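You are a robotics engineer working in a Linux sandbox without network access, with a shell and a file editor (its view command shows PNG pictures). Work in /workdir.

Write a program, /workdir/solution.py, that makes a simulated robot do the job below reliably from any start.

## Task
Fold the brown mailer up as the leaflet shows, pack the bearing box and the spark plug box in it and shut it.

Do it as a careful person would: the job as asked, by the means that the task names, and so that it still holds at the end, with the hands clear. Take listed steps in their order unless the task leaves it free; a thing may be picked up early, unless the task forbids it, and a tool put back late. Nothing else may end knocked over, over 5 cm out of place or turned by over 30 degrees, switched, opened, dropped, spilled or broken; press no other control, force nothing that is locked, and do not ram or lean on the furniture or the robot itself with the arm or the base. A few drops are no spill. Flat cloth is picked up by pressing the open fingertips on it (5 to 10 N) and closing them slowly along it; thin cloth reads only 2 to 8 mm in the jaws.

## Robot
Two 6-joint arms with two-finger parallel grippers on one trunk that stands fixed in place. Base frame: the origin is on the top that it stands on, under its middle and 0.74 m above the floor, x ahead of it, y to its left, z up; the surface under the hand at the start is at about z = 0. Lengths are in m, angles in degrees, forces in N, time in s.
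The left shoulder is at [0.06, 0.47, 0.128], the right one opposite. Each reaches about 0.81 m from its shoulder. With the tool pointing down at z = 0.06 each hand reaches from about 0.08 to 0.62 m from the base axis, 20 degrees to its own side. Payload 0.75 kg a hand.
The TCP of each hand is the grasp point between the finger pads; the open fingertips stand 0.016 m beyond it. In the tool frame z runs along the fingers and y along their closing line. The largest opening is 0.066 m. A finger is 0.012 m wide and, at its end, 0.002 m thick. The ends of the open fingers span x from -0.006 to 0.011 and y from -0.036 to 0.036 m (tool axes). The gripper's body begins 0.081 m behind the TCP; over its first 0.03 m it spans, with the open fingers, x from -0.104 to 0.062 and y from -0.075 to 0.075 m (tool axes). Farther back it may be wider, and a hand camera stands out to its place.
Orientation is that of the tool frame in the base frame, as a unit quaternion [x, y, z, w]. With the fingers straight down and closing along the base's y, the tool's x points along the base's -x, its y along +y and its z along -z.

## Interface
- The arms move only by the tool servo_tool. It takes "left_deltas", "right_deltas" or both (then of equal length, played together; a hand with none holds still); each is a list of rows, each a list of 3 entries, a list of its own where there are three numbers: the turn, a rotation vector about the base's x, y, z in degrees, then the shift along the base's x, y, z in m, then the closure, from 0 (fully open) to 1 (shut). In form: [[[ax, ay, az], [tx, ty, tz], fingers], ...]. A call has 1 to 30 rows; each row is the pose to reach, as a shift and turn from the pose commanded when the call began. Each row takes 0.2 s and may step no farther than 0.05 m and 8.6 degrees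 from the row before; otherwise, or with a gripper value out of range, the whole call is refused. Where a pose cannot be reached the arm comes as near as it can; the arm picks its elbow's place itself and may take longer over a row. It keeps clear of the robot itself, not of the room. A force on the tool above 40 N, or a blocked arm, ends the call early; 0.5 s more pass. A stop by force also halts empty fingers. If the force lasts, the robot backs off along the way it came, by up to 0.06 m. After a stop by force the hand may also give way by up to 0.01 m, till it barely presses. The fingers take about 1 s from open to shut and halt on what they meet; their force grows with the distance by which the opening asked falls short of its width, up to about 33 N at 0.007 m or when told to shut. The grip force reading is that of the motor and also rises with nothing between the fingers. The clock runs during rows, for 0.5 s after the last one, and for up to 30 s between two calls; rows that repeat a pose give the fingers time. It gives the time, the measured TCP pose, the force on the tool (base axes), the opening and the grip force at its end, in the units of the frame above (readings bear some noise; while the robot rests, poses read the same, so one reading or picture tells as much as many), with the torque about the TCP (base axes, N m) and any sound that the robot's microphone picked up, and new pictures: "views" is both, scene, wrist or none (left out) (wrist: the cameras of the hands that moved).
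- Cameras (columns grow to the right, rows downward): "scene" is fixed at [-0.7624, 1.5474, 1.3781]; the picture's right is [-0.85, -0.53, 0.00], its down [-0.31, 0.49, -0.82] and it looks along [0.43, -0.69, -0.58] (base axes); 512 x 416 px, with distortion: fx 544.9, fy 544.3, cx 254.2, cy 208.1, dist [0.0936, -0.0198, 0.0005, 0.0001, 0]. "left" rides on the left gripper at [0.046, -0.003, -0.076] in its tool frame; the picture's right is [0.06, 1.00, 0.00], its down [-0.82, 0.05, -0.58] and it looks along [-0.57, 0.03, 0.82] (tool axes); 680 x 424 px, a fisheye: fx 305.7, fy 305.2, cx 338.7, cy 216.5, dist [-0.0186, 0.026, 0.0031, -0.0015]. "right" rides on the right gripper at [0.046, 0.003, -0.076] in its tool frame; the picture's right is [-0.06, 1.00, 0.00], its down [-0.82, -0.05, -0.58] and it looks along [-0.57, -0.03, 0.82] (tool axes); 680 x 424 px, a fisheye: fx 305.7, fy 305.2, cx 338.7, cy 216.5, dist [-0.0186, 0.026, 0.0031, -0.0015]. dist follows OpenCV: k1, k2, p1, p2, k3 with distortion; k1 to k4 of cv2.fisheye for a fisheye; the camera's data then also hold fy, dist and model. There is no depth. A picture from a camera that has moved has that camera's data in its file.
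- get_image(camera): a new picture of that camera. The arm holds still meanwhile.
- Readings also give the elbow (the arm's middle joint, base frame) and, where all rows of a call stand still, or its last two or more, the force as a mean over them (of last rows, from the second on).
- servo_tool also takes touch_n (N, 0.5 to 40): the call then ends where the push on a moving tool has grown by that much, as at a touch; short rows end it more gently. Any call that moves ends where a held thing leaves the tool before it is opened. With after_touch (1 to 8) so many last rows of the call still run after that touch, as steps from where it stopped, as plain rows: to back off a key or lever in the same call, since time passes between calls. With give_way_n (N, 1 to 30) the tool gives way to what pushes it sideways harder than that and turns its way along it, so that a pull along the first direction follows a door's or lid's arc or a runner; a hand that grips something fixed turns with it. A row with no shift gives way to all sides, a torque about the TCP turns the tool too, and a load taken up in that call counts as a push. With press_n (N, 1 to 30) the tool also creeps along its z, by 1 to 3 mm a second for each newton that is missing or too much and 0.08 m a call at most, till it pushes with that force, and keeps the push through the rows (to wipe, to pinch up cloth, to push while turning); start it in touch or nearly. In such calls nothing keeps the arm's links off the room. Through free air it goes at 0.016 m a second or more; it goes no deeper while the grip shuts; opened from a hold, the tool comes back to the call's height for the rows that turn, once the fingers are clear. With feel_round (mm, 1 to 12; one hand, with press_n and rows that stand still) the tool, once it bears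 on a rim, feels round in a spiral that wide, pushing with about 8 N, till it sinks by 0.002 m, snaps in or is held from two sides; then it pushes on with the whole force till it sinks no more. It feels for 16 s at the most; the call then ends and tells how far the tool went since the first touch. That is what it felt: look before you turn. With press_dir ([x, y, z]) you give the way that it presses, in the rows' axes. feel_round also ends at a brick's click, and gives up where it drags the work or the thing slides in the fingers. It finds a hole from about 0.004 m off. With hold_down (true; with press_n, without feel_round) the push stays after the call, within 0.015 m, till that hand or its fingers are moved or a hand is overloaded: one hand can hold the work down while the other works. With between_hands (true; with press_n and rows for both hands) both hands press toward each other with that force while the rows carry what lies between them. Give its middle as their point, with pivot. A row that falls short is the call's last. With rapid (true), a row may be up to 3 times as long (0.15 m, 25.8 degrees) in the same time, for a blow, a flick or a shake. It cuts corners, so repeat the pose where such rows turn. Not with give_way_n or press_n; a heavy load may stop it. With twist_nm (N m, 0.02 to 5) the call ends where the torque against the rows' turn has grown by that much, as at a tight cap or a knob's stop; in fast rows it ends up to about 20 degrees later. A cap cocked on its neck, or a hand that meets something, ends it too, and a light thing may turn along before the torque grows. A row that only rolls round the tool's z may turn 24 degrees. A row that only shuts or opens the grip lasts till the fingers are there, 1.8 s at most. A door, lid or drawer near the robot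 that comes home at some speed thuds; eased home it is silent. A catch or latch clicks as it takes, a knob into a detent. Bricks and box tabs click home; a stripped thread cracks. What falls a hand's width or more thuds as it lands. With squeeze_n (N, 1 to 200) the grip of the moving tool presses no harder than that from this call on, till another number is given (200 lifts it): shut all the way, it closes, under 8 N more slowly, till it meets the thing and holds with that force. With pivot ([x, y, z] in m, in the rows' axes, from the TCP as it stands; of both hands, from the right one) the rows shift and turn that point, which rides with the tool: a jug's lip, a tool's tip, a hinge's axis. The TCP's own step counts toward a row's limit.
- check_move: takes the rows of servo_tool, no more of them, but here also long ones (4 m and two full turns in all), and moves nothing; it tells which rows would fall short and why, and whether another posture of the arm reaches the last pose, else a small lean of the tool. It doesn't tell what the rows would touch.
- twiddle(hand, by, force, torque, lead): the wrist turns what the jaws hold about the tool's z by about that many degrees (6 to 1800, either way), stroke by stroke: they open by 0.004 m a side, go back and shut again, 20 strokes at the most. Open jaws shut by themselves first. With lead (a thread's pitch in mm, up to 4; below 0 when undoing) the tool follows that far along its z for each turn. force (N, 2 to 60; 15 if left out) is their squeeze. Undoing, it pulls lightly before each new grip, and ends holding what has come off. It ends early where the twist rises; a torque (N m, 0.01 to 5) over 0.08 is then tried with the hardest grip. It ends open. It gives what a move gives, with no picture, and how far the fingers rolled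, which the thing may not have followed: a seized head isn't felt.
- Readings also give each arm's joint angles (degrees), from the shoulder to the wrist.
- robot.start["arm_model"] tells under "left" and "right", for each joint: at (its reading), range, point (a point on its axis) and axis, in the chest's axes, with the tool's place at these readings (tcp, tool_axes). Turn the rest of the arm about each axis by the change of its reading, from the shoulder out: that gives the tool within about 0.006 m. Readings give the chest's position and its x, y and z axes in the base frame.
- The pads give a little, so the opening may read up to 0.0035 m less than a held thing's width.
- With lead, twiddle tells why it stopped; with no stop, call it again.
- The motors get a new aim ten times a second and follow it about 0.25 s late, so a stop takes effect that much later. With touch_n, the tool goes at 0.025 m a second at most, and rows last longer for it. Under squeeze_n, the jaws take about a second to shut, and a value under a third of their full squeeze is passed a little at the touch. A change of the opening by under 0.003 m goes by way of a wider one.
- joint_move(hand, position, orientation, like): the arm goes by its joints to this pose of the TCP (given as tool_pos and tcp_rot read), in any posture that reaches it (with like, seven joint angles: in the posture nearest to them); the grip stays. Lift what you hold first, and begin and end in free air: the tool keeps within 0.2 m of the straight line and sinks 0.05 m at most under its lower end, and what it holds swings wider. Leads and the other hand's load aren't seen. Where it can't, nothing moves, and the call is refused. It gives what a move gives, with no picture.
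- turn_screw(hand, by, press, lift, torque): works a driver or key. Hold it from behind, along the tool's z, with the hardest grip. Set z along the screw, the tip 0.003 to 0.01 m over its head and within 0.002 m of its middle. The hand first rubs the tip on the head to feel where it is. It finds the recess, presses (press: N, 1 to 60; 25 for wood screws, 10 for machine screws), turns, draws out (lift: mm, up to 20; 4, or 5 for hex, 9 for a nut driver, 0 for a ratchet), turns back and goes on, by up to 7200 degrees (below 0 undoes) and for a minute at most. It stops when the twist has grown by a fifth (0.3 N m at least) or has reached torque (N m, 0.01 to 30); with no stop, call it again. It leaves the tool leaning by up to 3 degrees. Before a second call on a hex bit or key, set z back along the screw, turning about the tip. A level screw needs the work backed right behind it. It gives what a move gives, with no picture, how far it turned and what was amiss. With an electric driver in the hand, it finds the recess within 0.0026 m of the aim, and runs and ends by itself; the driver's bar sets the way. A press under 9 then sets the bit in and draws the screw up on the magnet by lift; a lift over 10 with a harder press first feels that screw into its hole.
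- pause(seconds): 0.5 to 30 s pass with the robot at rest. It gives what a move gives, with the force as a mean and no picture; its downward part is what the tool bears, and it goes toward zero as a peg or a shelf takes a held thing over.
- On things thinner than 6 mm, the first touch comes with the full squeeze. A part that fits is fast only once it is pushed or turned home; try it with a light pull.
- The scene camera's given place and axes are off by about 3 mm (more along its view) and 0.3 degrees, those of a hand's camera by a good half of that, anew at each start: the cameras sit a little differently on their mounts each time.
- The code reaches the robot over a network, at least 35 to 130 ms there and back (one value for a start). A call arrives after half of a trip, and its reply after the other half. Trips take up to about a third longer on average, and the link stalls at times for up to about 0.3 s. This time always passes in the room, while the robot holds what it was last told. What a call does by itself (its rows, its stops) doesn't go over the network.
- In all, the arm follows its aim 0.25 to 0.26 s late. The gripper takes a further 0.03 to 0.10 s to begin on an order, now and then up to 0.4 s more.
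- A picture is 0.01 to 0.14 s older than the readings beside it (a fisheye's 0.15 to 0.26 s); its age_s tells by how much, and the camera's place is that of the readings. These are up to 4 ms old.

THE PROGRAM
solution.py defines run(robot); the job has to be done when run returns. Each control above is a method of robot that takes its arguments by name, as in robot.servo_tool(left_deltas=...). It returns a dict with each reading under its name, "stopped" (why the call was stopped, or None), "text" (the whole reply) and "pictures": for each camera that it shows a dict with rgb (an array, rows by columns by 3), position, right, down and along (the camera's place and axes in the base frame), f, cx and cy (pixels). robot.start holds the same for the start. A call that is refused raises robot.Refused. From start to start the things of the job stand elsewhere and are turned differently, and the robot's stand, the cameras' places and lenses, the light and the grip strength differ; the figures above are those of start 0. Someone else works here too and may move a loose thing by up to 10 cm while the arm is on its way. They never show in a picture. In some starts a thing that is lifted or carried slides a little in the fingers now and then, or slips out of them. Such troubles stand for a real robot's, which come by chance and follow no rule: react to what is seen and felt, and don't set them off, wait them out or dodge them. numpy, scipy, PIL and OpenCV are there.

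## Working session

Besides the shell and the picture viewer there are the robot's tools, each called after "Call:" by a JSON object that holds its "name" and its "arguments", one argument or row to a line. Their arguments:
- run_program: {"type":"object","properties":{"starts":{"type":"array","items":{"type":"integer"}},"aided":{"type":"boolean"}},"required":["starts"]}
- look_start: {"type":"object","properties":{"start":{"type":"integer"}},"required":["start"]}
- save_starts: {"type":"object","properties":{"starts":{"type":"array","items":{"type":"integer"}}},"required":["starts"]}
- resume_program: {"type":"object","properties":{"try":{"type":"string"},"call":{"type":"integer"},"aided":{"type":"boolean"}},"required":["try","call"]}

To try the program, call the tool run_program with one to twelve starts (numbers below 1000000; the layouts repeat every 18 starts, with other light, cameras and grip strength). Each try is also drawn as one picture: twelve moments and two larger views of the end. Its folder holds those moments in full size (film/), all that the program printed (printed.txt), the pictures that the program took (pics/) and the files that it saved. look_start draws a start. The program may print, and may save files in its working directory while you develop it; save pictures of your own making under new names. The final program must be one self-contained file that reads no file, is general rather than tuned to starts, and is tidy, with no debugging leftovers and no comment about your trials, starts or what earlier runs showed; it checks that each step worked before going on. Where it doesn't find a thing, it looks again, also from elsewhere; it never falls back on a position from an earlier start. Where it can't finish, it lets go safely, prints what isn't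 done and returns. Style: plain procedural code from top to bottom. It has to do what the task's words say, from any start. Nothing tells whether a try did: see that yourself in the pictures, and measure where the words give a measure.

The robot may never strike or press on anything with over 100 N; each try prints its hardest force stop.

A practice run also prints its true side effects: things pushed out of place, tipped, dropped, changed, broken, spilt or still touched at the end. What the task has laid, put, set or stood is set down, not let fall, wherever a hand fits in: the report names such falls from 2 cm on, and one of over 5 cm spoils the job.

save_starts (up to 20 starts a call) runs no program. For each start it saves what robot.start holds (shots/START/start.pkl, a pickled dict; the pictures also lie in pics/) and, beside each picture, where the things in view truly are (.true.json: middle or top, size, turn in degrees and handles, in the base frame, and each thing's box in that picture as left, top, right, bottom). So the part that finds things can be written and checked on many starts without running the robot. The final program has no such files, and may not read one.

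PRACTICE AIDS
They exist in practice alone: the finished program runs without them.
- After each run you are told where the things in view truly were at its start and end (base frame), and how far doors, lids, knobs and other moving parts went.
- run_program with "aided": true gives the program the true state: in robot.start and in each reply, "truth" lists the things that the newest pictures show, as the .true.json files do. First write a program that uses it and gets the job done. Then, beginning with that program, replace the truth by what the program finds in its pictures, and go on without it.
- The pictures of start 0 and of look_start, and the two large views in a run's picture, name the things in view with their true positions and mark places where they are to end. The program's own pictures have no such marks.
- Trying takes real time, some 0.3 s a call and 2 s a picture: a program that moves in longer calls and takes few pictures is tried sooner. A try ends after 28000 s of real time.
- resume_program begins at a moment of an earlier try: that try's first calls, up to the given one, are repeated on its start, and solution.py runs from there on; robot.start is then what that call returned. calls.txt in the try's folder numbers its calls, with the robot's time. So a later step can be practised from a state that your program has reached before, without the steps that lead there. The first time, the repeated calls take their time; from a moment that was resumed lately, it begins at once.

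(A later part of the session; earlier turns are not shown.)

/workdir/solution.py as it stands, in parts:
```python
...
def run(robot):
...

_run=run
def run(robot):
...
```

```bash
cd /workdir; cat dev/side_exp.py; for r in 041 042 043 044 046; do echo "## $r"; cut -c1-200 runs/${r}_start7/log.txt | head -40; done
```

```text
def raise_side(h):
    s=SIDE[h]; flap=f'{h} inner wall'; W=lambda t='': DRY or sidelog(h,t)
    R=facing(s*X,22,-Y)@turn(Y*np.radians(10)); expect('inner','bench')
    lift_edge(h,flap,(224.5*s,0),s*X,R,50,15,4,0); W('lifted')
    R=facing(s*X,38,-Y)@turn(Y*np.radians(5))
    def st(o,al,f,depth=18): return hook_stop(flap,(224.5*s,0),s*X,R,side_angles(h,o,al/5,al*0.8),depth,f)
    move(h,finger_at((242*s,0,25),R,s*X,0.03),finger_at((240*s,0,4),R,s*X,0.03),finger_at((207*s,0,4),R,s*X,0.03),step=0.005); W()
    move(h,*[st(*x) for x in ((2,30,2),(10,40,3),(30,52,3),(50,58,3),(70,62,3))],step=0.006); W()
    wait(4)
    move(h,st(55,52,1),st(40,42,0),st(25,32,0),step=0.008)
    move(h,backed(S[h]['goal'],50)); W('raised')
def roll_side(h):
    s=SIDE[h]; o=other(h); W=lambda t='': DRY or sidelog(h,t)
    def A(u,z,lean,front,op,f=(0,0,0)): return (*pushing(finger_at((s*u,-15,z),pitched(h,lean,front),-s*X,op),np.array(f,float)*[s,1,1]),op)
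    def B(t,i,d,lean,op,f,front=12):
        T=panel_frames(side_angles(h,90,t,i))[f'{h} inner wall']; p=apply(T,[s*(163.2+d),0,-1])
        return A(s*p[0],p[2],lean,front,op,T[:3,2]*f*[s,1,1])
    move(h,raised(backed(S[h]['goal'],30),30))
    st=A(200,80,0,0,0.04)
    travel(h,raised(st[0],40),opening=0.04); move(h,st,step=0.01)
    expect(f'{h} inner',f'{h} wall top',f'{h} outer',**{f'{h}_outer_wall':90,f'{h}_wall_top':8,f'{h}_inner_wall':80})
    move(h,A(150,82,5,5,0.04,(-2,0,0)),A(105,85,12,10,0.04,(-3,0,0)),step=0.008); W()
    for t,i,f in ((10,30,6),(20,35,12),(40,35,13),(65,35,13),(92,35,13)):
        move(h,B(t,i,17,15,0.04,f),step=0.003); W()
    wait(3)
    move(h,B(88,42,30,15,0.04,7),B(88,50,38,15,0.04,6),step=0.003); W()
    checkpoint('p')
def lock_side(h):
    s=SIDE[h]; W=lambda t='': DRY or sidelog(h,t)
    def C(z,lean,op,f=3,u=96): 
        st=pinch_stop(h,lean,max(op,0.008),z=z,v=-15,front=8,u=u,f=(0,0,-f)); return (*st[:2],op)
    def K(z,lean,f=0): return C(z,lean,0.0095,f,94.8)[:2]
    expect('wall','ear')
    move(h,C(22,8,0.04),C(14,0,0.034),step=0.003); W()
    for op,l in ((0.026,-3),(0.02,-4),(0.015,-4),(0.011,-2)):
        attempt(move,h,C(14,l,op),step=0.003,rest=2); W(op)
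    for k in range(2):
        move(h,K(14,0),opening=0.022,rest=3); move(h,K(28,0),step=0.005); W('up')
        attempt(move,h,K(28,0),opening=0,rest=8,squeeze_n=4); W('pinch')
        attempt(move,h,K(28,0,8),K(22,0,12),step=0.001,rest=3); W('down')
    move(h,K(20,0),opening=0.022,rest=4)
    move(h,C(100,0,0.022,0,100),step=0.01,squeeze_n=200)
def run(robot):
    restore(robot,'056_start7','c',True); look_truth('start')
    h='left'; s=-1; o='right'
    expect('right');hold_wall(o); look_truth('held',('scene',))
    raise_side(h); checkpoint('r')
    roll_side(h); lock_side(h)
    release_wall(o); park(h); park(o); look_truth('free'); checkpoint('c')
## 041
start n=93 t=157.7 [0.113, 0.051, 0.002] -91.0 0  | l:[1.  1.  0.9] r:[ 0.7 -0.1 -3.1]
checkpoint h call 96 /workdir/runs/041_start7
     [ 95.4 200.8   1.2] [18.2, 1.4, 5.0] [-0.1, -0.1, 0.1] [0.112, 0.052, 0.002] -92.0
     [ 97.8 180.5  50.3] [13.3, -1.3, 3.3] [4.1, 32.3, 0.0] [0.11, 0.052, 0.002] -93.0
     [ 96.9 208.9  36.9] [4.5, 7.6, 2.9] [0.9, 9.4, 0.0] [0.11, 0.052, 0.002] -93.0
checkpoint b call 105 /workdir/runs/041_start7
     [ 98.3 211.3  26.5] [-5.1, -5.1, 1.4] [0.9, 9.4, 0.0] [0.11, 0.052, 0.002] -93.0
     [ 87.1 175.8  18.4] [19.5, 12.8, 1.1] [0.9, 9.5, 0.0] [0.11, 0.052, 0.002] -93.0
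     [ 86.9 169.   38.5] [13.0, 6.1, -1.1] [5.1, 15.7, 3.6] [0.11, 0.052, 0.002] -93.0
     [ 85.8 156.1  70.7] [6.5, 2.4, -5.6] [8.7, 22.0, 12.0] [0.11, 0.052, 0.002] -93.0
     [ 83.9 136.8 101.1] [-1.5, -3.7, -7.8] [5.3, 28.0, 22.8] [0.11, 0.052, 0.002] -92.0
     [ 83.8 111.8 126.5] [8.5, 8.2, -1.8] [5.1, 28.1, 38.0] [0.11, 0.052, 0.002] -92.0
     [ 83.2  80.8 144.3] [5.1, 5.5, -1.4] [5.1, 28.0, 53.2] [0.11, 0.052, 0.002] -92.0
     [ 83.7  58.4 150.5] [9.4, 8.1, 0.5] [5.1, 27.6, 63.5] [0.11, 0.052, 0.002] -92.0
free n=127 t=215.2 [0.11, 0.052, 0.002] -93.0 0 bw=31 lid=14 | l:[-4.1  0.3 -1.7] r:[-0.4  0.4  3.2]
parked n=134 t=226.3 [0.111, 0.052, 0.002] -92.0 0 bw=31 lid=14 | l:[-1.5 -1.   0.1] r:[ 1.9 -0.1  2. ]
checkpoint c call 134 /workdir/runs/041_start7
## 042
start n=138 t=227.7 [0.111, 0.052, 0.002] -92.0 0 bw=31 lid=14 | l:[-1.4 -1.2  0.1] r:[ 1.5 -0.1  2.1]
slid n=147 t=241.6 [0.209, 0.053, 0.002] -92.0 0  | l:[ 0.2 -0.4 -1.3] r:[-1.9 -2.2 -3.9]
checkpoint a call 151 /workdir/runs/042_start7
checkpoint h call 155 /workdir/runs/042_start7
     [ -68.9 -100.3    7.2] [-9.9, 1.7, 2.8] [0.1, 0.2] [0.21, 0.052, 0.002] -92.0
     [-69.4 -82.9  48.7] [-9.1, -1.5, 0.8] [39.7, 0.2] [0.211, 0.053, 0.002] -93.0
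     [ -64.7 -113.3   33.3] [-0.9, -5.3, -1.1] [18.1, 0.2] [0.211, 0.053, 0.002] -93.0
checkpoint b call 165 /workdir/runs/042_start7
     [-63.9 -93.5  15.3] [1.3, 2.4, 0.9] [18.0, 0.2] [0.211, 0.053, 0.002] -93.0
     [-63.7 -78.7  38.5] [-2.0, -5.1, -7.1] [39.1, 0.2] [0.211, 0.053, 0.002] -93.0
     [-64.3 -61.4  51.8] [-7.2, -11.2, -2.9] [62.6, 0.2] [0.211, 0.053, 0.002] -93.0
     [-66.6 -42.4  55.5] [-4.6, 0.5, -3.3] [86.4, 0.2] [0.211, 0.053, 0.002] -93.0
     [-67.8 -20.4  48.5] [-4.0, 1.6, 0.6] [116.0, 0.2] [0.211, 0.053, 0.002] -93.0
     [-68.1  -6.3  35.3] [-7.3, 6.9, 11.6] [142.8, -16.5] [0.211, 0.053, 0.002] -93.0
     [-66.4 -64.1  50.5] [-0.5, 2.6, -0.7] [83.9, -6.5] [0.211, 0.052, 0.002] -93.0
free n=184 t=313.6 [0.211, 0.052, 0.002] -93.0 0 bw=28 fw=84 lfe=-6 lid=12 rfe=-6 | l:[ 0.7  0.7 -2.9] r:[ 2.2 -2.  -4.2]
parked n=195 t=338.8 [0.211, 0.053, 0.002] -93.0 0 fw=84 lfe=-6 rfe=-6 | l:[-0.6 -0.8  0.7] r:[0.9 0.6 1.4]
checkpoint c call 195 /workdir/runs/042_start7
## 043
start n=199 t=340.1 [0.211, 0.053, 0.002] -93.0 0 fw=84 lfe=-6 rfe=-6 | l:[-0.6 -0.9  0.7] r:[0.8 0.7 1.5]
checkpoint h call 202 /workdir/runs/043_start7
     [-98.5 201.1  66.4] [0.2, 0.0, -3.9] [28.1, 12.5, 83.6] [0.212, 0.053, 0.002] -93.0
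     [-99.9 178.1  84.5] [8.5, -2.5, -0.5] [32.0, 16.4, 83.6] [0.211, 0.053, 0.002] -93.0
     [-99.1 118.6 122.5] [-5.8, 5.5, -5.3] [55.3, 20.4, 83.6] [0.211, 0.053, 0.003] -93.0
     [-85.7  53.3 127.8] [-0.1, 2.3, -4.7] [83.1, 22.3, None] [0.211, 0.053, 0.002] -93.0
     [-51.4  47.3  84.8] [-3.1, 6.9, 1.0] [94.5, 21.3, None] [0.211, 0.053, 0.002] -93.0
     [-1.  44.4 53.5] [5.9, -3.2, 4.1] [109.5, 13.8, 83.6] [0.211, 0.053, 0.002] -93.0
     [-1.1 24.1 38.5] [4.8, -5.7, -1.1] [134.5, 14.1, 83.6] [0.211, 0.053, 0.002] -93.0
     [-1.8 18.8 33.3] [5.3, 4.2, 9.3] [141.9, 14.1, 83.6] [0.211, 0.053, 0.002] -93.0
over n=222 t=386.7 [0.21, 0.053, 0.002] -93.0 0 bw=145 fw=83 lbe=-19 lid=13 rbe=-19 rfe=-6 | l:[5.6 1.4 1.2] r:[-0.6 -2.4 -1.4]
     [ 1.  80.2 48.7] [6.4, -8.1, 2.6] [85.9, 13.3, 83.1] [0.21, 0.053, 0.002] -93.0
free n=228 t=391.8 [0.21, 0.053, 0.002] -93.0 0 bw=86 fw=83 lbe=-7 lid=13 rbe=-7 rfe=-6 | l:[-0.3  0.8  0.4] r:[-0.7 -2.3 -1.4]
parked n=238 t=411.9 [0.21, 0.053, 0.002] -93.0 0 lbe=-7 lfe=-6 lid=13 rbe=-7 | l:[-0.6  0.8 -0.1] r:[-0.  -0.   0.7]
checkpoint c call 238 /workdir/runs/043_start7
later n=242 t=442.7 [0.21, 0.053, 0.002] -93.0 0 lbe=-7 lfe=-6 lid=13 rbe=-7 | l:[-0.7  0.9  0.3] r:[0.4 0.3 1.8]
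later n=246 t=473.5 [0.21, 0.053, 0.002] -93.0 0 lbe=-7 lfe=-6 lid=13 rbe=-7 | l:[-0.7  0.9  0.2] r:[0.6 0.5 2.3]
later n=250 t=504.3 [0.21, 0.053, 0.002] -93.0 0 lbe=-7 lfe=-6 lid=13 rbe=-7 | l:[-0.7  0.9 -0. ] r:[0.6 0.6 2. ]
## 044
start n=242 t=413.2 [0.21, 0.053, 0.002] -93.0 0 lbe=-7 lfe=-6 lid=13 rbe=-7 | l:[-0.6  0.8 -0.1] r:[0.1 0.2 1.1]
slid n=251 t=426.1 [0.248, 0.006, 0.002] -91.0 0 lbe=-7 lfe=-6 lid=13 rbe=-7 rfe=-6 | l:[ 0.7 -0.5 -2.4] r:[-0.2 -1.2 -4.3]
placed n=254 t=426.1 [0.248, 0.006, 0.002] -91.0 0 lbe=-7 lfe=-6 lid=13 rbe=-7 rfe=-6 | l:[ 0.7 -0.5 -2.4] r:[-0.2 -1.2 -4.3]
checkpoint p call 254 /workdir/runs/044_start7
     [124.3  83.4  15.8] [-3.7, -3.3, 0.7] [-6.7, 82.9, 13.3, 1.1] [0.247, 0.006, 0.002] -91.0
     [125.5  41.   17. ] [-0.7, -1.4, -2.4] [37.3, 87.2, 13.3, 1.1] [0.247, 0.006, 0.002] -91.0
     [103.   23.   20.5] [4.2, 0.8, -0.1] [76.5, 86.5, 13.3, 1.1] [0.247, 0.006, 0.002] -91.0
     [76.  25.  22.6] [-2.9, -4.5, -1.4] [117.4, 79.6, 13.3, 1.1] [0.247, 0.006, 0.002] -91.0
     [61.3 39.  22.6] [-0.6, -0.8, 2.5] [147.4, 70.6, 13.3, 1.1] [0.247, 0.006, 0.002] -91.0
     [61. 39. 23.] [0.2, -1.0, 2.1] [147.3, 70.5, 13.3, 1.1] [0.247, 0.006, 0.002] -91.0
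     [104.9  22.2  18.6] [0.0, 1.8, -2.5] [86.2, 70.9, 13.3, 1.1] [0.247, 0.006, 0.002] -91.0
     [159.7  24.1  64.3] [1.0, 3.7, -4.9] [86.2, 70.9, 13.3, 1.1] [0.247, 0.006, 0.002] -91.0
     [125.  -83.6  16. ] [-0.1, 0.4, 1.3] [-6.4, 83.0, 13.3, None] [0.247, 0.006, 0.002] -91.0
     [125.9 -44.8  21.9] [-4.5, -3.4, 0.2] [29.3, 86.0, 13.3, None] [0.247, 0.006, 0.002] -91.0
     [103.5 -25.   24.8] [-1.9, -0.8, 1.3] [74.0, 86.1, 13.3, None] [0.247, 0.006, 0.002] -91.0
     [ 74.9 -26.8  24.7] [0.7, -2.2, 2.3] [123.7, 83.6, 13.3, None] [0.247, 0.006, 0.002] -91.0
     [ 59.1 -39.2  22.3] [0.9, 0.3, 1.1] [153.8, 73.8, 13.3, None] [0.247, 0.006, 0.002] -91.0
     [ 59.3 -39.4  22.2] [1.7, 0.3, 1.9] [153.9, 73.8, 13.3, None] [0.247, 0.006, 0.002] -91.0
     [104.7 -24.6  20. ] [5.0, 2.6, -3.3] [90.2, 73.8, 13.3, None] [0.247, 0.006, 0.002] -91.0
     [158.2 -24.9  67.1] [1.8, 4.4, -1.8] [90.2, 73.8, 13.3, None] [0.247, 0.006, 0.002] -91.0
ears n=298 t=502.2 [0.247, 0.006, 0.002] -91.0 0 bw=71 fw=74 lbe=-7 lfe=-6 lid=13 rbe=86 rfe=90 | l:[ 0.   1.3 -1.8] r:[-0.9 -0.6 -1. ]
     [-124.2   86.3   10.5] [4.9, -1.6, 0.1] [-6.7, 71.0, 13.2, 1.1] [0.247, 0.006, 0.002] -91.0
     [-125.5   46.3   19.5] [-2.3, 1.6, -3.6] [27.6, 85.7, 13.2, 1.1] [0.247, 0.006, 0.002] -91.0
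     [-108.1   33.1   25. ] [5.3, 9.2, -5.0] [66.0, 88.6, 11.9, 4.7] [0.25, 0.004, 0.002] -93.0
     [-74.5  32.6  30.3] [1.4, -0.9, -0.2] [112.2, 75.5, 10.6, 7.1] [0.253, 0.001, 0.002] -95.0
     [-60.2  44.   24.6] [-0.9, 3.7, -0.2] [140.7, 72.1, 10.6, 7.1] [0.253, 0.001, 0.002] -95.0
     [-60.   44.6  24.9] [-0.6, 2.4, -0.5] [141.0, 71.9, 10.6, 7.1] [0.253, 0.001, 0.002] -95.0
     [-103.6   28.7   29.1] [-1.6, 0.1, 1.3] [82.3, 72.0, None, 7.1] [0.253, 0.001, 0.002] -95.0
     [-159.9   26.4   67.9] [-2.7, -1.1, -4.4] [82.3, 72.0, None, 7.1] [0.253, 0.001, 0.002] -95.0
     [-123.8  -85.8   11.7] [-0.7, -0.9, 0.3] [-6.4, 73.8, 10.6, None] [0.253, 0.001, 0.002] -95.0
     [-124.1  -47.6   23.6] [0.0, -3.2, 0.7] [9.7, 87.0, 10.6, None] [0.253, 0.001, 0.002] -95.0
     [-103.1  -29.    27.8] [-4.8, 3.2, -2.6] [67.5, 92.4, 10.6, None] [0.253, 0.001, 0.002] -95.0
     [-75.4 -29.6  27.9] [-0.6, 0.6, 1.3] [135.8, 73.3, 10.6, None] [0.253, 0.001, 0.002] -95.0
     [-60.3 -43.5  23.4] [-3.7, 4.8, 0.0] [171.7, 69.1, 10.6, None] [0.253, 0.001, 0.002] -95.0
     [-59.7 -43.6  24.2] [-1.5, 2.3, -0.3] [171.1, 69.1, 10.6, None] [0.253, 0.001, 0.002] -95.0
     [-104.4  -27.7   26.7] [1.2, -1.9, -2.1] [100.8, 69.0, 10.6, None] [0.253, 0.001, 0.002] -95.0
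     [-157.5  -27.8   73.2] [-0.1, -3.4, -1.7] [100.8, 69.0, 10.6, None] [0.253, 0.001, 0.002] -95.0
ears n=349 t=598.6 [0.253, 0.001, 0.002] -95.0 0 bw=72 fw=69 lbe=82 lfe=101 lid=11 rbe=86 rfe=90 | l:[ 0.2 -0.2  0.3] r:[ 2.3 -5.4 -3.3]
parked n=359 t=622.2 [0.253, 0.002, 0.002] -95.0 0 lbe=82 lfe=101 llw=7 lid=11 rbe=86 rfe=90 | l:[-0.5  0.2 -0.1] r:[0.6 0.  1.2]
checkpoint c call 359 /workdir/runs/044_start7
## 046
start n=363 t=623.5 [0.253, 0.002, 0.002] -95.0 0 lbe=82 lfe=101 llw=7 lid=11 rfe=90 | l:[-0.6  0.1 -0.1] r:[0.6 0.1 1.3]
     [ 74.1 -90.8  30.2] [0.3, -3.1, 1.2] [69.1, 72.0, 10.7] [0.252, 0.003, 0.002] -95.0
     [ 74.7 -62.6  40.3] [-1.7, 13.2, -1.1] [92.4, 72.0, 10.7] [0.252, 0.003, 0.002] -95.0
     [ 76.8 -89.9  29.8] [1.4, -7.2, -1.0] [84.3, 72.0, 10.7] [0.252, 0.003, 0.002] -95.0
     [76.2 88.1 26.2] [-7.7, -4.9, 0.0] [84.3, 72.0, 10.7] [0.252, 0.003, 0.002] -95.0
     [76.4 63.2 37. ] [3.0, -1.1, -3.6] [84.3, 92.4, 11.2] [0.252, 0.003, 0.002] -95.0
     [75.4 86.7 27.7] [3.0, 0.6, 0.9] [84.3, 86.1, 11.2] [0.252, 0.003, 0.002] -95.0
erect n=392 t=688.7 [0.252, 0.003, 0.002] -95.0 0 bw=86 fw=84 lbe=82 lfe=101 llw=7 lid=11 rbe=86 rfe=90 | l:[-1.4  0.8 -1.5] r:[ 1.3  0.4 -0.1]
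checkpoint e call 392 /workdir/runs/046_start7
[[ 0.1 -0.9 -0.4]
 [-1.   0.  -0.2]
 [ 0.2  0.4 -0.9]]
     [208.7   1.6   7.9] [-2.6, -16.3, 2.0] [0.5, -0.1, -0.0] [0.253, 0.003, 0.002] -95.0
     [189.3   1.9  53.1] [0.9, -9.9, 6.4] [-0.1, 6.4, 41.8] [0.253, 0.004, 0.002] -95.0
     [218.   -0.3  32.7] [1.8, 3.0, -4.3] [0.0, 1.0, 20.0] [0.253, 0.004, 0.002] -95.0
checkpoint l call 401 /workdir/runs/046_start7
     [216.5   1.3  44.3] [-0.2, 2.5, -1.9] [0.0, 1.0, 20.0] [0.253, 0.004, 0.002] -95.0
     [196.8  -1.8  22.9] [0.3, -1.5, -1.2] [0.2, -2.0, 12.5] [0.253, 0.004, 0.002] -95.0
     [177.1  -1.   57.8] [-1.4, 2.6, -1.3] [0.2, -1.6, 14.8] [0.253, 0.004, 0.002] -95.0
     [146.2   0.1  90.9] [-2.1, 0.6, -3.0] [0.2, -1.6, 14.8] [0.253, 0.004, 0.002] -95.0
     [111.7  -0.3 106.8] [-1.0, 1.2, -1.4] [0.2, -1.6, 14.8] [0.253, 0.004, 0.002] -95.0
     [ 75.3   0.  107.5] [-2.4, -2.1, -2.0] [0.2, -1.6, None] [0.253, 0.004, 0.002] -95.0
up n=415 t=729.1 [0.253, 0.004, 0.002] -95.0 0 bw=86 fw=84 lbe=82 lfe=101 lid=11 rbe=86 rfe=90 rwt=-2 | l:[-1.3  1.6 -1.7] r:[-0.1  0.1 -3. ]
     [168.2  -0.1  75. ] [4.1, 5.5, -2.7] [0.2, -1.6, 14.8] [0.253, 0.004, 0.002] -95.0
free n=421 t=734.6 [0.253, 0.004, 0.002] -95.0 0 bw=86 fw=84 lbe=82 lfe=101 lid=11 rbe=86 rfe=90 riw=15 rwt=-2 | l:[-1.3  1.6 -1.7] r:[-1.2  0.6 -2.8]
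checkpoint c call 421 /workdir/runs/046_start7
```

```bash
cd /workdir; for r in 051 057 058 061; do echo "## $r"; cut -c1-170 runs/${r}_start7/log.txt | head -34; done; python3 - <<'EOF'
for r in ('058','051','006'):
    s=open(f'/workdir/runs/{r}_start7/solution.py').read()
    i=s.index('_run=run') if '_run=run' in s else len(s)
    k={'058':'def run(robot)','051':'def run(robot)','006':'def calib'}[r]
    j=s.rfind(k,0,i); print('####',r); print(s[j:i][:2600])
EOF
```

```text
## 051
     [221.1 -15.6  80. ] [-1.4, 0.5, 0.8] [42.4, 0.8, 19.4] [0.253, 0.004, 0.002] -95.0
     [123.3 -14.8  82.9] [0.3, -3.1, 0.8] [79.6, 4.1, 24.8] [0.253, 0.004, 0.002] -95.0
aim 102.40806584300582 80.74851715097279
     [102.1 -14.6  78.4] [-1.2, -5.7, -1.4] [90.7, 11.6, 32.7] [0.253, 0.004, 0.002] -95.0
aim 97.76693387479902 77.6061777100626
     [ 97.3 -14.9  72.9] [1.2, -5.9, 1.1] [90.6, 25.0, 41.3] [0.253, 0.004, 0.002] -95.0
aim 92.40959058478641 71.42406408793606
     [ 95.3 -15.2  60.5] [1.3, -1.6, 2.7] [88.3, 64.5, 43.0] [0.253, 0.004, 0.002] -95.0
aim 89.18914054985366 61.749685466153124
     [ 97.6 -16.1  47.2] [-0.7, -2.9, 1.1] [88.5, 91.3, 55.5] [0.253, 0.004, 0.002] -95.0
aim 90.64137859066552 50.848545952235796
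     [100.  -16.   39.8] [1.8, 7.0, 6.9] [89.0, 95.3, 66.7] [0.253, 0.004, 0.002] -95.0
checkpoint t call 442 /workdir/runs/051_start7
aim 81.13441750156399 42.19590844239812
aim 78.43789471401952 32.997748772953045
     [ 85.1 -14.3  26.7] [3.9, 8.8, 2.6] [88.6, 92.4, 56.4] [0.253, 0.003, 0.002] -95.0
     [ 87.4 -15.1  25. ] [0.7, 1.6, 1.2] [88.5, 91.4, 56.6] [0.252, 0.0, 0.002] -94.0
checkpoint p call 450 /workdir/runs/051_start7
     [ 85.9 -15.9  27.8] [-1.6, -4.7, -1.5] [88.9, 93.7, 63.4] [0.252, 0.001, 0.002] -94.0
[]
     [ 86.7 -15.7  29. ] [-1.7, -4.2, 1.3] [89.1, 93.3, 69.5] [0.252, 0.002, 0.002] -94.0
[]
     [ 87.2 -15.2  29.4] [-0.5, -0.2, 3.7] [89.1, 92.7, 70.3] [0.253, 0.001, 0.002] -94.0
[]
     [ 87.4 -15.2  29. ] [-0.9, 0.1, 3.6] [89.0, 91.6, 71.8] [0.253, 0.001, 0.002] -94.0
[] 0.0189 32.1
checkpoint s call 458 /workdir/runs/051_start7
     [ 88.  -15.1  29.3] [0.6, 6.9, 2.8] [87.5, 82.9, 58.3] [0.252, -0.007, 0.002] -93.0
free n=464 t=799.4 [0.249, 0.012, 0.002] -96.0 0 bw=82 fw=84 llw=7 lid=12 rbe=86 rfe=88 riw=40 row=50 rwt=55 | l:[ 0.2 -1.   1.1] r:[ 0.   0.1 -5.1]
checkpoint c call 464 /workdir/runs/051_start7
## 057
start n=534 t=896.6 [0.253, 0.006, 0.002] -94.0 0 bw=84 fw=84 lfe=100 llw=7 lid=12 rbe=89 rfe=89 riw=94 row=90 rwt=85 | l:[ 0.3 -1.1  1.4] r:[ 0.5 -0.5 -1.9]
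held n=541 t=907.1 [0.254, 0.006, 0.002] -94.0 0 bw=84 fw=84 lbe=82 lfe=100 lid=12 rbe=90 riw=95 row=90 rwt=85 | l:[ 0.3 -1.1  1.4] r:[ 0.  -0.9  0.1]
lifted tip [-217.7   -2.    31.6] F [ 1. -0. -2.] [3.7, 0.9, 1.0] tab [226.54, 12.34] op 30.0 0.0 [0.254, 0.005, 0.002] -94.0
 tip [-196.1   -0.6   12.3] F [-2.  0. -2.] [7.6, 1.9, 1.7] tab [225.14, 23.36] op 30.0 0.7 [0.254, 0.005, 0.002] -94.0
 tip [-76.6  -0.1 106. ] F [-2. -0. -2.] [90.4, 5.9, 4.3] tab [80.37, 134.07] op 30.3 0.2 [0.255, 0.005, 0.003] -95.0
raised tip [-196.8    4.   112.4] F [ 4.  7. -0.] [90.4, 1.4, 1.4] tab [89.08, 135.1] op 30.0 0.1 [0.255, 0.005, 0.002] -95.0
checkpoint r call 557 /workdir/runs/057_start7
 tip [-122.3  -14.2   81.8] F [ 1.  3. -0.] [80.4, 10.1, 19.9] tab [81.51, 130.32] op 40.0 0.1 [0.255, 0.005, 0.002] -95.0
 tip [-101.8  -15.3   78.5] F [2. 2. 2.] [91.1, 17.0, 25.7] tab [45.79, 117.1] op 39.6 0.0 [0.255, 0.005, 0.002] -95.0
 tip [-96.2 -15.5  71.3] F [-1.  3.  2.] [91.1, 30.0, 36.7] tab [29.46, 94.5] op 40.0 0.2 [0.255, 0.005, 0.002] -94.0
 tip [-96.2 -15.8  59.8] F [2. 4. 4.] [87.4, 68.1, 35.6] tab [27.27, 55.01] op 40.3 0.7 [0.255, 0.005, 0.002] -94.0
 tip [-95.  -16.3  55.6] F [ 3.  1. 13.] [89.1, 72.4, 40.1] tab [28.43, 43.2] op 40.7 2.6 [0.255, 0.005, 0.002] -94.0
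 tip [-102.1  -17.1   37.8] F [7. 3. 5.] [89.0, 92.1, 71.1] tab [68.0, 3.61] op 41.1 3.2 [0.255, 0.005, 0.002] -94.0
 tip [-87.2 -15.3  24.1] F [6. 2. 2.] [88.5, 89.0, 61.2] tab [54.91, 10.26] op 40.0 0.4 [0.255, 0.006, 0.002] -94.0
checkpoint p call 576 /workdir/runs/057_start7
 tip [-80.5 -16.3  11.3] F [1. 1. 3.] [88.8, 90.7, 65.6] tab [60.86, 6.68] op 34.0 0.1 [0.255, 0.006, 0.002] -94.0
   FAILED stopped in row 4 (left hand): the held thing left the tool; the commanded pose is now the measured one
0.026 tip [-85.6 -16.1  10.2] F [3. 1. 0.] [88.9, 82.1, 83.2] tab [70.32, 4.18] op 26.3 0.4 [0.255, 0.005, 0.002] -95.0
   FAILED stopped in row 6 (left hand): the held thing left the tool; the commanded pose is now the measured one
0.02 tip [-85.3 -14.9  12.1] F [-1. -1.  1.] [90.0, 79.8, 87.5] tab [72.48, 3.48] op 21.8 6.9 [0.256, 0.005, 0.002] -95.0
   FAILED stopped in row 3 (left hand): the held thing left the tool; the commanded pose is now the measured one
0.015 tip [-89.4 -13.3  12.2] F [ 1. -1. -0.] [89.8, 69.5, 109.3] tab [85.51, 3.16] op 15.2 0.1 [0.257, 0.003, 0.002] -95.0
0.011 tip [-90.  -16.9  11.1] F [-2. -3. -6.] [89.9, 69.3, 109.5] tab [85.51, 3.17] op 11.5 0.8 [0.256, 0.003, 0.002] -95.0
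up tip [-89.1 -15.9  25.2] F [ 5.  2. -2.] [89.9, 69.4, 109.3] tab [85.4, 3.16] op 22.6 0.1 [0.257, 0.003, 0.002] -95.0
pinch tip [-89.4 -15.5  25.3] F [ 1.  1. -1.] [89.9, 69.3, 109.6] tab [85.62, 3.16] op 10.0 3.2 [0.257, 0.003, 0.002] -95.0
down tip [-90.9 -18.5  13.8] F [3. 1. 3.] [89.9, 69.3, 109.7] tab [85.73, 3.16] op 10.0 3.9 [0.256, 0.004, 0.002] -94.0
up tip [-89.2 -15.3  25. ] F [ 2.  1. -2.] [89.9, 69.3, 109.6] tab [85.62, 3.16] op 21.8 0.0 [0.256, 0.004, 0.002] -94.0
pinch tip [-89.8 -15.1  25.3] F [3. 1. 0.] [90.2, 70.9, 109.2] tab [86.89, 2.94] op 8.5 22.1 [0.256, 0.003, 0.002] -94.0
down tip [-89.9 -15.1  24.6] F [-3. -1. 15.] [89.9, 77.2, 103.1] tab [86.91, 2.24] op 8.5 22.9 [0.256, 0.003, 0.002] -94.0
free n=610 t=1035.2 [0.259, 0.007, 0.002] -95.0 0 bw=84 fw=86 lbe=90 lfe=90 liw=102 llw=6 low=90 lwt=77 lid=11 rbe=90 rfe=90 riw=95 row=90 rwt=85 | l:[0.2 0.6 1.3] r:[3.2
checkpoint c call 610 /workdir/runs/057_start7
## 058
0.008 tip [-89.6 -15.8  27. ] F [ 4.  3. -0.] [90.1, 69.8, 110.2] tab [86.82, 3.07] op 8.5 13.2 [0.257, 0.003, 0.002] -95.0
down tip [-89.9 -15.9  24.3] F [-1. -0. 15.] [89.7, 80.5, 99.9] tab [86.94, 1.87] op 8.9 14.8 [0.257, 0.003, 0.002] -95.0 heard:click, click
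0.007 tip [-89.1 -14.6  26.6] F [4. 2. 1.] [90.2, 80.9, 99.5] tab [86.93, 1.77] op 8.5 19.6 [0.257, 0.003, 0.002] -95.0
down tip [-89.6 -14.8  25.4] F [ 1.  3. 17.] [89.9, 81.0, 99.4] tab [86.93, 1.79] op 8.5 19.3 [0.257, 0.003, 0.002] -94.0
0.008 tip [-89.2 -14.4  27.7] F [ 2.  2. -0.] [90.2, 81.2, 99.2] tab [86.93, 1.73] op 9.2 6.0 [0.256, 0.003, 0.002] -94.0
down tip [-92.1 -18.7  15.6] F [-1. -2.  5.] [89.6, 81.2, 99.2] tab [86.93, 1.8] op 9.2 6.7 [0.255, 0.005, 0.002] -94.0
0.006 tip [-89.4 -14.2  27.5] F [-1.  2. -0.] [90.2, 81.0, 99.3] tab [86.82, 1.76] op 8.5 19.7 [0.256, 0.003, 0.002] -94.0
down tip [-90.  -14.   26.5] F [-3. -0. 16.] [89.9, 81.1, 99.2] tab [86.82, 1.78] op 8.5 19.6 [0.256, 0.003, 0.002] -94.0
 tip [-87.9 -13.9  25.6] F [ 2.  2. -4.] [89.6, 81.1, 98.1] tab [85.59, 1.83] op 21.5 0.0 [0.256, 0.003, 0.002] -94.0
press tip [-90.3 -21.1  64.9] F [ 1.  3. 20.] [89.6, 81.1, 98.1] tab [85.59, 1.83] op 0.0 24.9 [0.256, 0.003, 0.002] -94.0
 tip [-86.2 -19.7  80.6] F [ 3.  3. -3.] [89.6, 81.1, 98.1] tab [85.59, 1.83] op 0.0 25.0 [0.256, 0.003, 0.002] -94.0
free n=630 t=1069.2 [0.258, 0.008, 0.002] -94.0 0 bw=84 fw=85 lbe=90 lfe=90 liw=98 llw=6 low=90 lwt=81 lid=11 rbe=90 rfe=90 riw=95 row=90 rwt=84 | l:[ 0.1 -0.2  0.4] r:[2
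checkpoint c call 630 /workdir/runs/058_start7
## 061
start n=634 t=1070.5 [0.258, 0.008, 0.002] -94.0 0 bw=84 fw=85 lfe=90 liw=98 llw=6 low=90 lwt=81 lid=11 riw=95 row=90 | l:[ 0.3 -0.1  0.3] r:[2.5 1.9 7.1]
bent tip [ 71.4  41.4 128.4] F [13. -4. -5.] {'fw': 85.4, 'bw': 84.3, 'lid': 4.0, 'tf': -0.3, 'llw': 6.1, 'rlw': 111.6} op 3.7 2.0 [0.259, 0.005, 0.004] -94.0
off tip [108.6  15.6 189.7] F [-4. -0. -1.] {'fw': 85.4, 'bw': 84.3, 'lid': 10.2, 'tf': -0.3, 'llw': 6.1, 'rlw': 63.1} op 29.6 0.0 [0.259, 0.005, 0.002] -93.0
at tip [118.6  66.  114.8] F [ 4. -3. -0.] {'fw': 85.4, 'bw': 84.3, 'lid': 10.2, 'tf': -0.3, 'llw': 6.2, 'rlw': 63.0} op 63.6 0.0 [0.259, 0.005, 0.002] -94.0
(65, 75, 90) tip [ 86.8  53.  113.9] F [ 4. -1. -2.] {'fw': 85.4, 'bw': 84.3, 'lid': 12.6, 'tf': -0.3, 'llw': 6.2, 'rlw': 93.1} op 63.6 0.0 [0.259, 0.005, 0.003] -94.0
(105, 125) tip [ 65.5  59.4 112.9] F [ 5. -2. -3.] {'fw': 85.4, 'bw': 84.3, 'lid': 9.6, 'tf': -0.3, 'llw': 6.2, 'rlw': 123.3} op 63.6 0.1 [0.259, 0.005, 0.003] -93.0
pinch tip [ 47.9  52.9 117. ] F [ 2. -4. -2.] {'fw': 85.4, 'bw': 84.3, 'lid': 14.1, 'tf': -0.3, 'llw': 6.2, 'rlw': 166.9} op 14.8 0.9 [0.258, 0.004, 0.003] -94.0
open tip [ 47.3  29.  114.5] F [ 0.  1. -4.] {'fw': 85.4, 'bw': 84.3, 'lid': 13.5, 'tf': -0.3, 'llw': 6.2, 'rlw': 96.8} op 64.8 0.2 [0.258, 0.004, 0.002] -94.0
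off tip [120.1  32.2 167.2] F [-1. -2. -4.] {'fw': 85.4, 'bw': 84.5, 'lid': 14.0, 'tf': -0.3, 'llw': 6.2, 'rlw': 96.8} op 64.4 0.0 [0.258, 0.004, 0.002] -94.0
right n=681 t=1161.2 [0.258, 0.004, 0.002] -94.0 0 bw=84 fw=85 lfe=90 liw=98 llw=6 low=90 lwt=81 lid=14 rbe=90 riw=95 rlw=97 row=90 rwt=84 | l:[-0.6  0.3 -0.2] r:[ 0.1 -0
checkpoint right call 681 /workdir/runs/061_start7
bent tip [-72.3  43.1 130.9] F [-16.  -6.  -5.] {'fw': 85.4, 'bw': 84.4, 'lid': 7.1, 'tf': -0.3, 'llw': 111.3, 'rlw': 96.6} op 5.2 1.3 [0.258, 0.005, 0.004] -94.0
off tip [-108.9   18.1  190.9] F [ 0.  0. -4.] {'fw': 85.3, 'bw': 84.4, 'lid': 9.5, 'tf': -0.3, 'llw': 62.7, 'rlw': 96.6} op 30.0 0.0 [0.259, 0.005, 0.002] -94.0
at tip [-117.4   68.1  114.7] F [-0.  2.  1.] {'fw': 85.3, 'bw': 84.4, 'lid': 9.5, 'tf': -0.3, 'llw': 62.7, 'rlw': 96.6} op 64.0 0.0 [0.259, 0.005, 0.002] -94.0
(65, 75, 90) tip [-84.9  53.9 114.7] F [-1.  3.  2.] {'fw': 85.3, 'bw': 84.4, 'lid': 11.2, 'tf': -0.3, 'llw': 93.8, 'rlw': 96.6} op 64.0 0.1 [0.259, 0.004, 0.002] -94.0
(105, 125) tip [-64.1  58.4 113.2] F [-3. -2. -2.] {'fw': 85.3, 'bw': 84.4, 'lid': 8.3, 'tf': -0.3, 'llw': 123.3, 'rlw': 96.6} op 64.4 0.6 [0.259, 0.004, 0.003] -94.0
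pinch tip [-46.5  52.7 117.7] F [-1. -3. -3.] {'fw': 85.3, 'bw': 84.4, 'lid': 9.6, 'tf': -0.3, 'llw': 163.1, 'rlw': 96.6} op 16.3 1.3 [0.258, 0.005, 0.003] -94.0
open tip [-47.1  28.2 114.2] F [ 2.  4. -2.] {'fw': 85.3, 'bw': 84.4, 'lid': 12.0, 'tf': -0.3, 'llw': 94.3, 'rlw': 96.6} op 64.0 0.0 [0.258, 0.004, 0.002] -94.0
off tip [-119.3   32.1  167. ] F [ 2.  4. -2.] {'fw': 85.3, 'bw': 84.6, 'lid': 12.3, 'tf': -0.3, 'llw': 94.3, 'rlw': 96.6} op 64.0 0.1 [0.258, 0.004, 0.002] -94.0
left n=729 t=1251.9 [0.258, 0.006, 0.002] -94.0 0 lbe=90 lfe=90 liw=98 llw=94 low=90 lwt=81 lid=12 rbe=90 rfe=90 riw=95 rlw=96 row=90 rwt=84 | l:[-1.1  0.5  0.9] r:[0.6 1
checkpoint left call 729 /workdir/runs/061_start7
held tip [94.2 -7.7 65. ] F [ 0.  1. 15.] {'fw': 85.3, 'bw': 84.5, 'lid': 12.3, 'tf': -0.3, 'llw': 94.3, 'rlw': 96.5} op 59.6 0.0 [0.258, 0.006, 0.002] -94.0
bent tip [-19.4  48.7 171.6] F [-3. -2.  3.] {'fw': 85.3, 'bw': 83.7, 'lid': 9.8, 'tf': 86.7, 'llw': 94.3, 'rlw': 96.5} op 4.1 2.9 [0.259, 0.006, 0.002] -95.0
off tip [-34.7   6.4 213.4] F [ 1.  1. -4.] {'fw': 85.3, 'bw': 83.7, 'lid': 11.4, 'tf': 47.3, 'llw': 94.2, 'rlw': 96.5} op 30.0 0.0 [0.259, 0.006, 0.002] -95.0
checkpoint t call 750 /workdir/runs/061_start7
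(11.100000000000009, 67.3) tip [ 29.8  24.  172.5] F [-6. -4. -0.] {'fw': 85.3, 'bw': 83.7, 'lid': 19.9, 'tf': 75.7, 'llw': 94.2, 'rlw': 96.5} op 0.0 24.2 [0.259, 0.006, 
(20, 95) tip [ 28.7  10.5 160.2] F [-0. -1.  7.] {'fw': 85.3, 'bw': 83.7, 'lid': 27.7, 'tf': 91.1, 'llw': 94.2, 'rlw': 96.5} op 0.0 24.3 [0.259, 0.006, 0.002] -95.0
(40, 100) tip [ 27.7 -18.6 137.7] F [-8. -7.  4.] {'fw': 85.3, 'bw': 83.6, 'lid': 46.5, 'tf': 87.8, 'llw': 94.2, 'rlw': 96.5} op 0.0 24.2 [0.259, 0.006, 0.002] -95.0
(58, 100) tip [ 24.9 -35.8 106.7] F [-5. -7.  3.] {'fw': 85.3, 'bw': 83.3, 'lid': 66.6, 'tf': 82.6, 'llw': 94.2, 'rlw': 96.5} op 0.0 24.3 [0.266, 0.008, 0.003] -98.0
(73, 97) tip [ 23.9 -45.1  82.5] F [-9. -6.  2.] {'fw': 85.3, 'bw': 83.3, 'lid': 80.3, 'tf': 68.9, 'llw': 94.2, 'rlw': 96.5} op 0.0 24.6 [0.267, 0.008, 0.004] -99.0
checkpoint i call 767 /workdir/runs/061_start7
off tip [ 29.5 -64.9  88.2] F [-1. -1. -3.] {'fw': 85.3, 'bw': 83.4, 'lid': 71.0, 'tf': 60.0, 'llw': 94.2, 'rlw': 96.5} op 0.0 24.3 [0.267, 0.008, 0.002] -99.0
73 tip [ -2.2 -18.7  98. ] F [-2. -1. -1.] {'fw': 85.3, 'bw': 83.4, 'lid': 63.6, 'tf': 59.7, 'llw': 94.1, 'rlw': 96.5} op 0.0 24.3 [0.325, 0.014, 0.002] -104.0
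85 tip [ -6.2 -27.7  69.1] F [-2. -1. -1.] {'fw': 85.2, 'bw': 83.4, 'lid': 43.2, 'tf': 52.4, 'llw': 94.1, 'rlw': 96.4} op 0.0 24.8 [0.33, 0.012, 0.002] -104.0
#### 058
def run(robot):
    restore(robot,'057_start7','p',False); S['robot']._calls=590
    h='left'; s=-1; o='right'; refresh(h,0.022)
    W=lambda t='': DRY or sidelog(h,t)
    def K(z,f=0): return pinch_stop(h,0,0.0095,z=z,v=-15,front=8,u=94.8,f=(0,0,-f))[:2]
    for op in (0.008,0.007,0.008,0.006):
        attempt(move,h,K(30),opening=0.02,rest=2,step=0.005)
        attempt(move,h,K(30),opening=op,rest=4); W(op)
        attempt(move,h,K(30,10),K(26,18),step=0.001,rest=3); W('down')
    attempt(move,h,K(26),opening=0.022,rest=4); W()
    move(h,K(100),step=0.01)
    R=mpoint(h,15,-14,150)
    def at(z,f=0,u=86): return pushing(tip_at((u*s,-20,z),R),-Z*f)
    move(h,at(100)[0],opening=0); move(h,at(76),step=0.008); settle(h)
    move(h,at(68,3),at(67,20),step=0.002,rest=4); W('press')
    move(h,at(70),at(80),step=0.003); W()
    move(h,at(130),step=0.015); release_wall(o); park(h); park(o); look_truth('free'); checkpoint('c')


#### 051
def run(robot):
    restore(robot,'047_start7','c',False)
    h='right'; s=1; o='left'
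    W=watcher(h,f'{h} outer wall,{h} wall top,{h} inner wall')
    def A(u,z,lean,front,op,f=(0,0,0)): return (*pushing(finger_at((s*u,-15,z),pitched(h,lean,front),-s*X,op),np.array(f,float)*[s,1,1]),op)
    def B(t,i,d,lean,op,f,front=12):
        T=panel_frames(side_angles(h,90,t,i))[f'{h} inner wall']; p=apply(T,[s*(163.2+d),0,-1]); log('aim',p[0]+op*500*np.cos(np.radians(lean)),p[2]-op*500*np.sin(np.radians(lean)))
        return A(s*p[0],p[2],lean,front,op,T[:3,2]*f*[s,1,1])
    move(h,raised(backed(S[h]['goal'],30),30))
    st=A(200,80,0,0,0.04)
    travel(h,raised(st[0],40),opening=0.04); move(h,st,step=0.01); W()
    expect('right inner','right wall top',right_outer_wall=90,right_wall_top=8,right_inner_wall=80)
    move(h,A(150,82,5,5,0.04,(-2,0,0)),A(105,85,12,10,0.04,(-3,0,0)),step=0.008); W()
    for t,i,f in ((10,30,6),(20,35,12),(40,35,13),(65,35,13),(92,35,13)):
        move(h,B(t,i,17,15,0.04,f),step=0.003); W()
    wait(3); checkpoint('t')
    move(h,B(88,42,30,15,0.04,7),B(88,50,38,15,0.04,6),step=0.003); W()
    let_go(o,60); step_away(o,[-s,-0.25,0.1],110); park(o); W(); checkpoint('p')
    move(h,A(70,33,8,10,0.025,(0,0,-3)),step=0.004); W(); log(SOUND)
    move(h,A(79,29,2,8,0.015,(0,0,-3)),step=0.003); W(); log(SOUND)
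    move(h,A(84,27,0,8,0.01,(0,0,-3)),step=0.003); W(); log(SOUND)
    P0=S[h]['goal']
    move(h,(P0,-Z*3),opening=0,rest=5); W(); log(SOUND,S['reply'][h+'_opening'],S['reply'][h+'_finger_force']); checkpoint('s')
    move(h,P0,opening=0.04,rest=4); W()
    move(h,raised(P0,80),step=0.008); look_truth('free'); checkpoint('c')


#### 006
def calib(M):
    for hand,s in zip(HANDS,(1,-1)):
        arm=S[hand]; data=[]
        for p,al,cs in (([0.24,s*0.06,0.14],[-0.2,0,-1],-X),([0.2,s*0.1,0.12],[0,-s*0.3,-1],[-0.3,s,0]),([0.2,s*0.02,0.06],[0,-s*0.5,-1],[-1,s,0])):
            r=move(hand,tool_pose(np.array(p),al,np.array(cs,float)),views='wrist'); pic=r['pictures'][hand]
            C0=flat.camT(pic); TC=inverse(read_pose(r,hand))@C0
            C,n,e=flat.fitflat(pic,inverse(M)@C0); data.append((arm['q'].copy(),M@C@inverse(TC))); log(hand,n,e)
        def res(x):
            o=[]
            for q,T in data:
                F=forward(arm,q+x)[0]; o+=list((F[:3,3]-T[:3,3])*1000)+list(turn_vector(F[:3,:3]@T[:3,:3].T)*200)
            return np.r_[o,x*10]
        so=least_squares(res,np.zeros(6)); arm['offset']=so.x; log(np.degrees(so.x),so.fun)
        arm['goal']=where(hand); park(hand)
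def park(hand):
    s=1 if hand=='left' else -1
    up=S[hand]['goal'].copy(); up[2,3]=max(up[2,3],0.14)
    move(hand,up,tool_pose(np.array([0.22,s*0.24,0.15]),[0,-s*0.2,-1],np.array([-1.,s,0])))
def run(robot):
    set_up_arms(Counter(robot,0))
    sn=int(os.getcwd().split('start')[-1]); M=flat.flatpose(flat.truth(sn%18)); S['M']=M
    park('left'); park('right'); calib(M)
    S['robot'].get_image(camera='scene')
    rng=np.random.default_rng(0)
    for k in range(12):
        move('right',tool_pose(np.array([0.22,-0.1,0.08])+rng.uniform(-1,1,3)*(0.03 if k<6 else 0.008),[0,0.4,-1],np.array([-1.,-1,0])),step=0.01); a=miss('right')*1000; settle('right'); log(a,miss('right')*1000)
    park('right'); checkpoint('cal')
```

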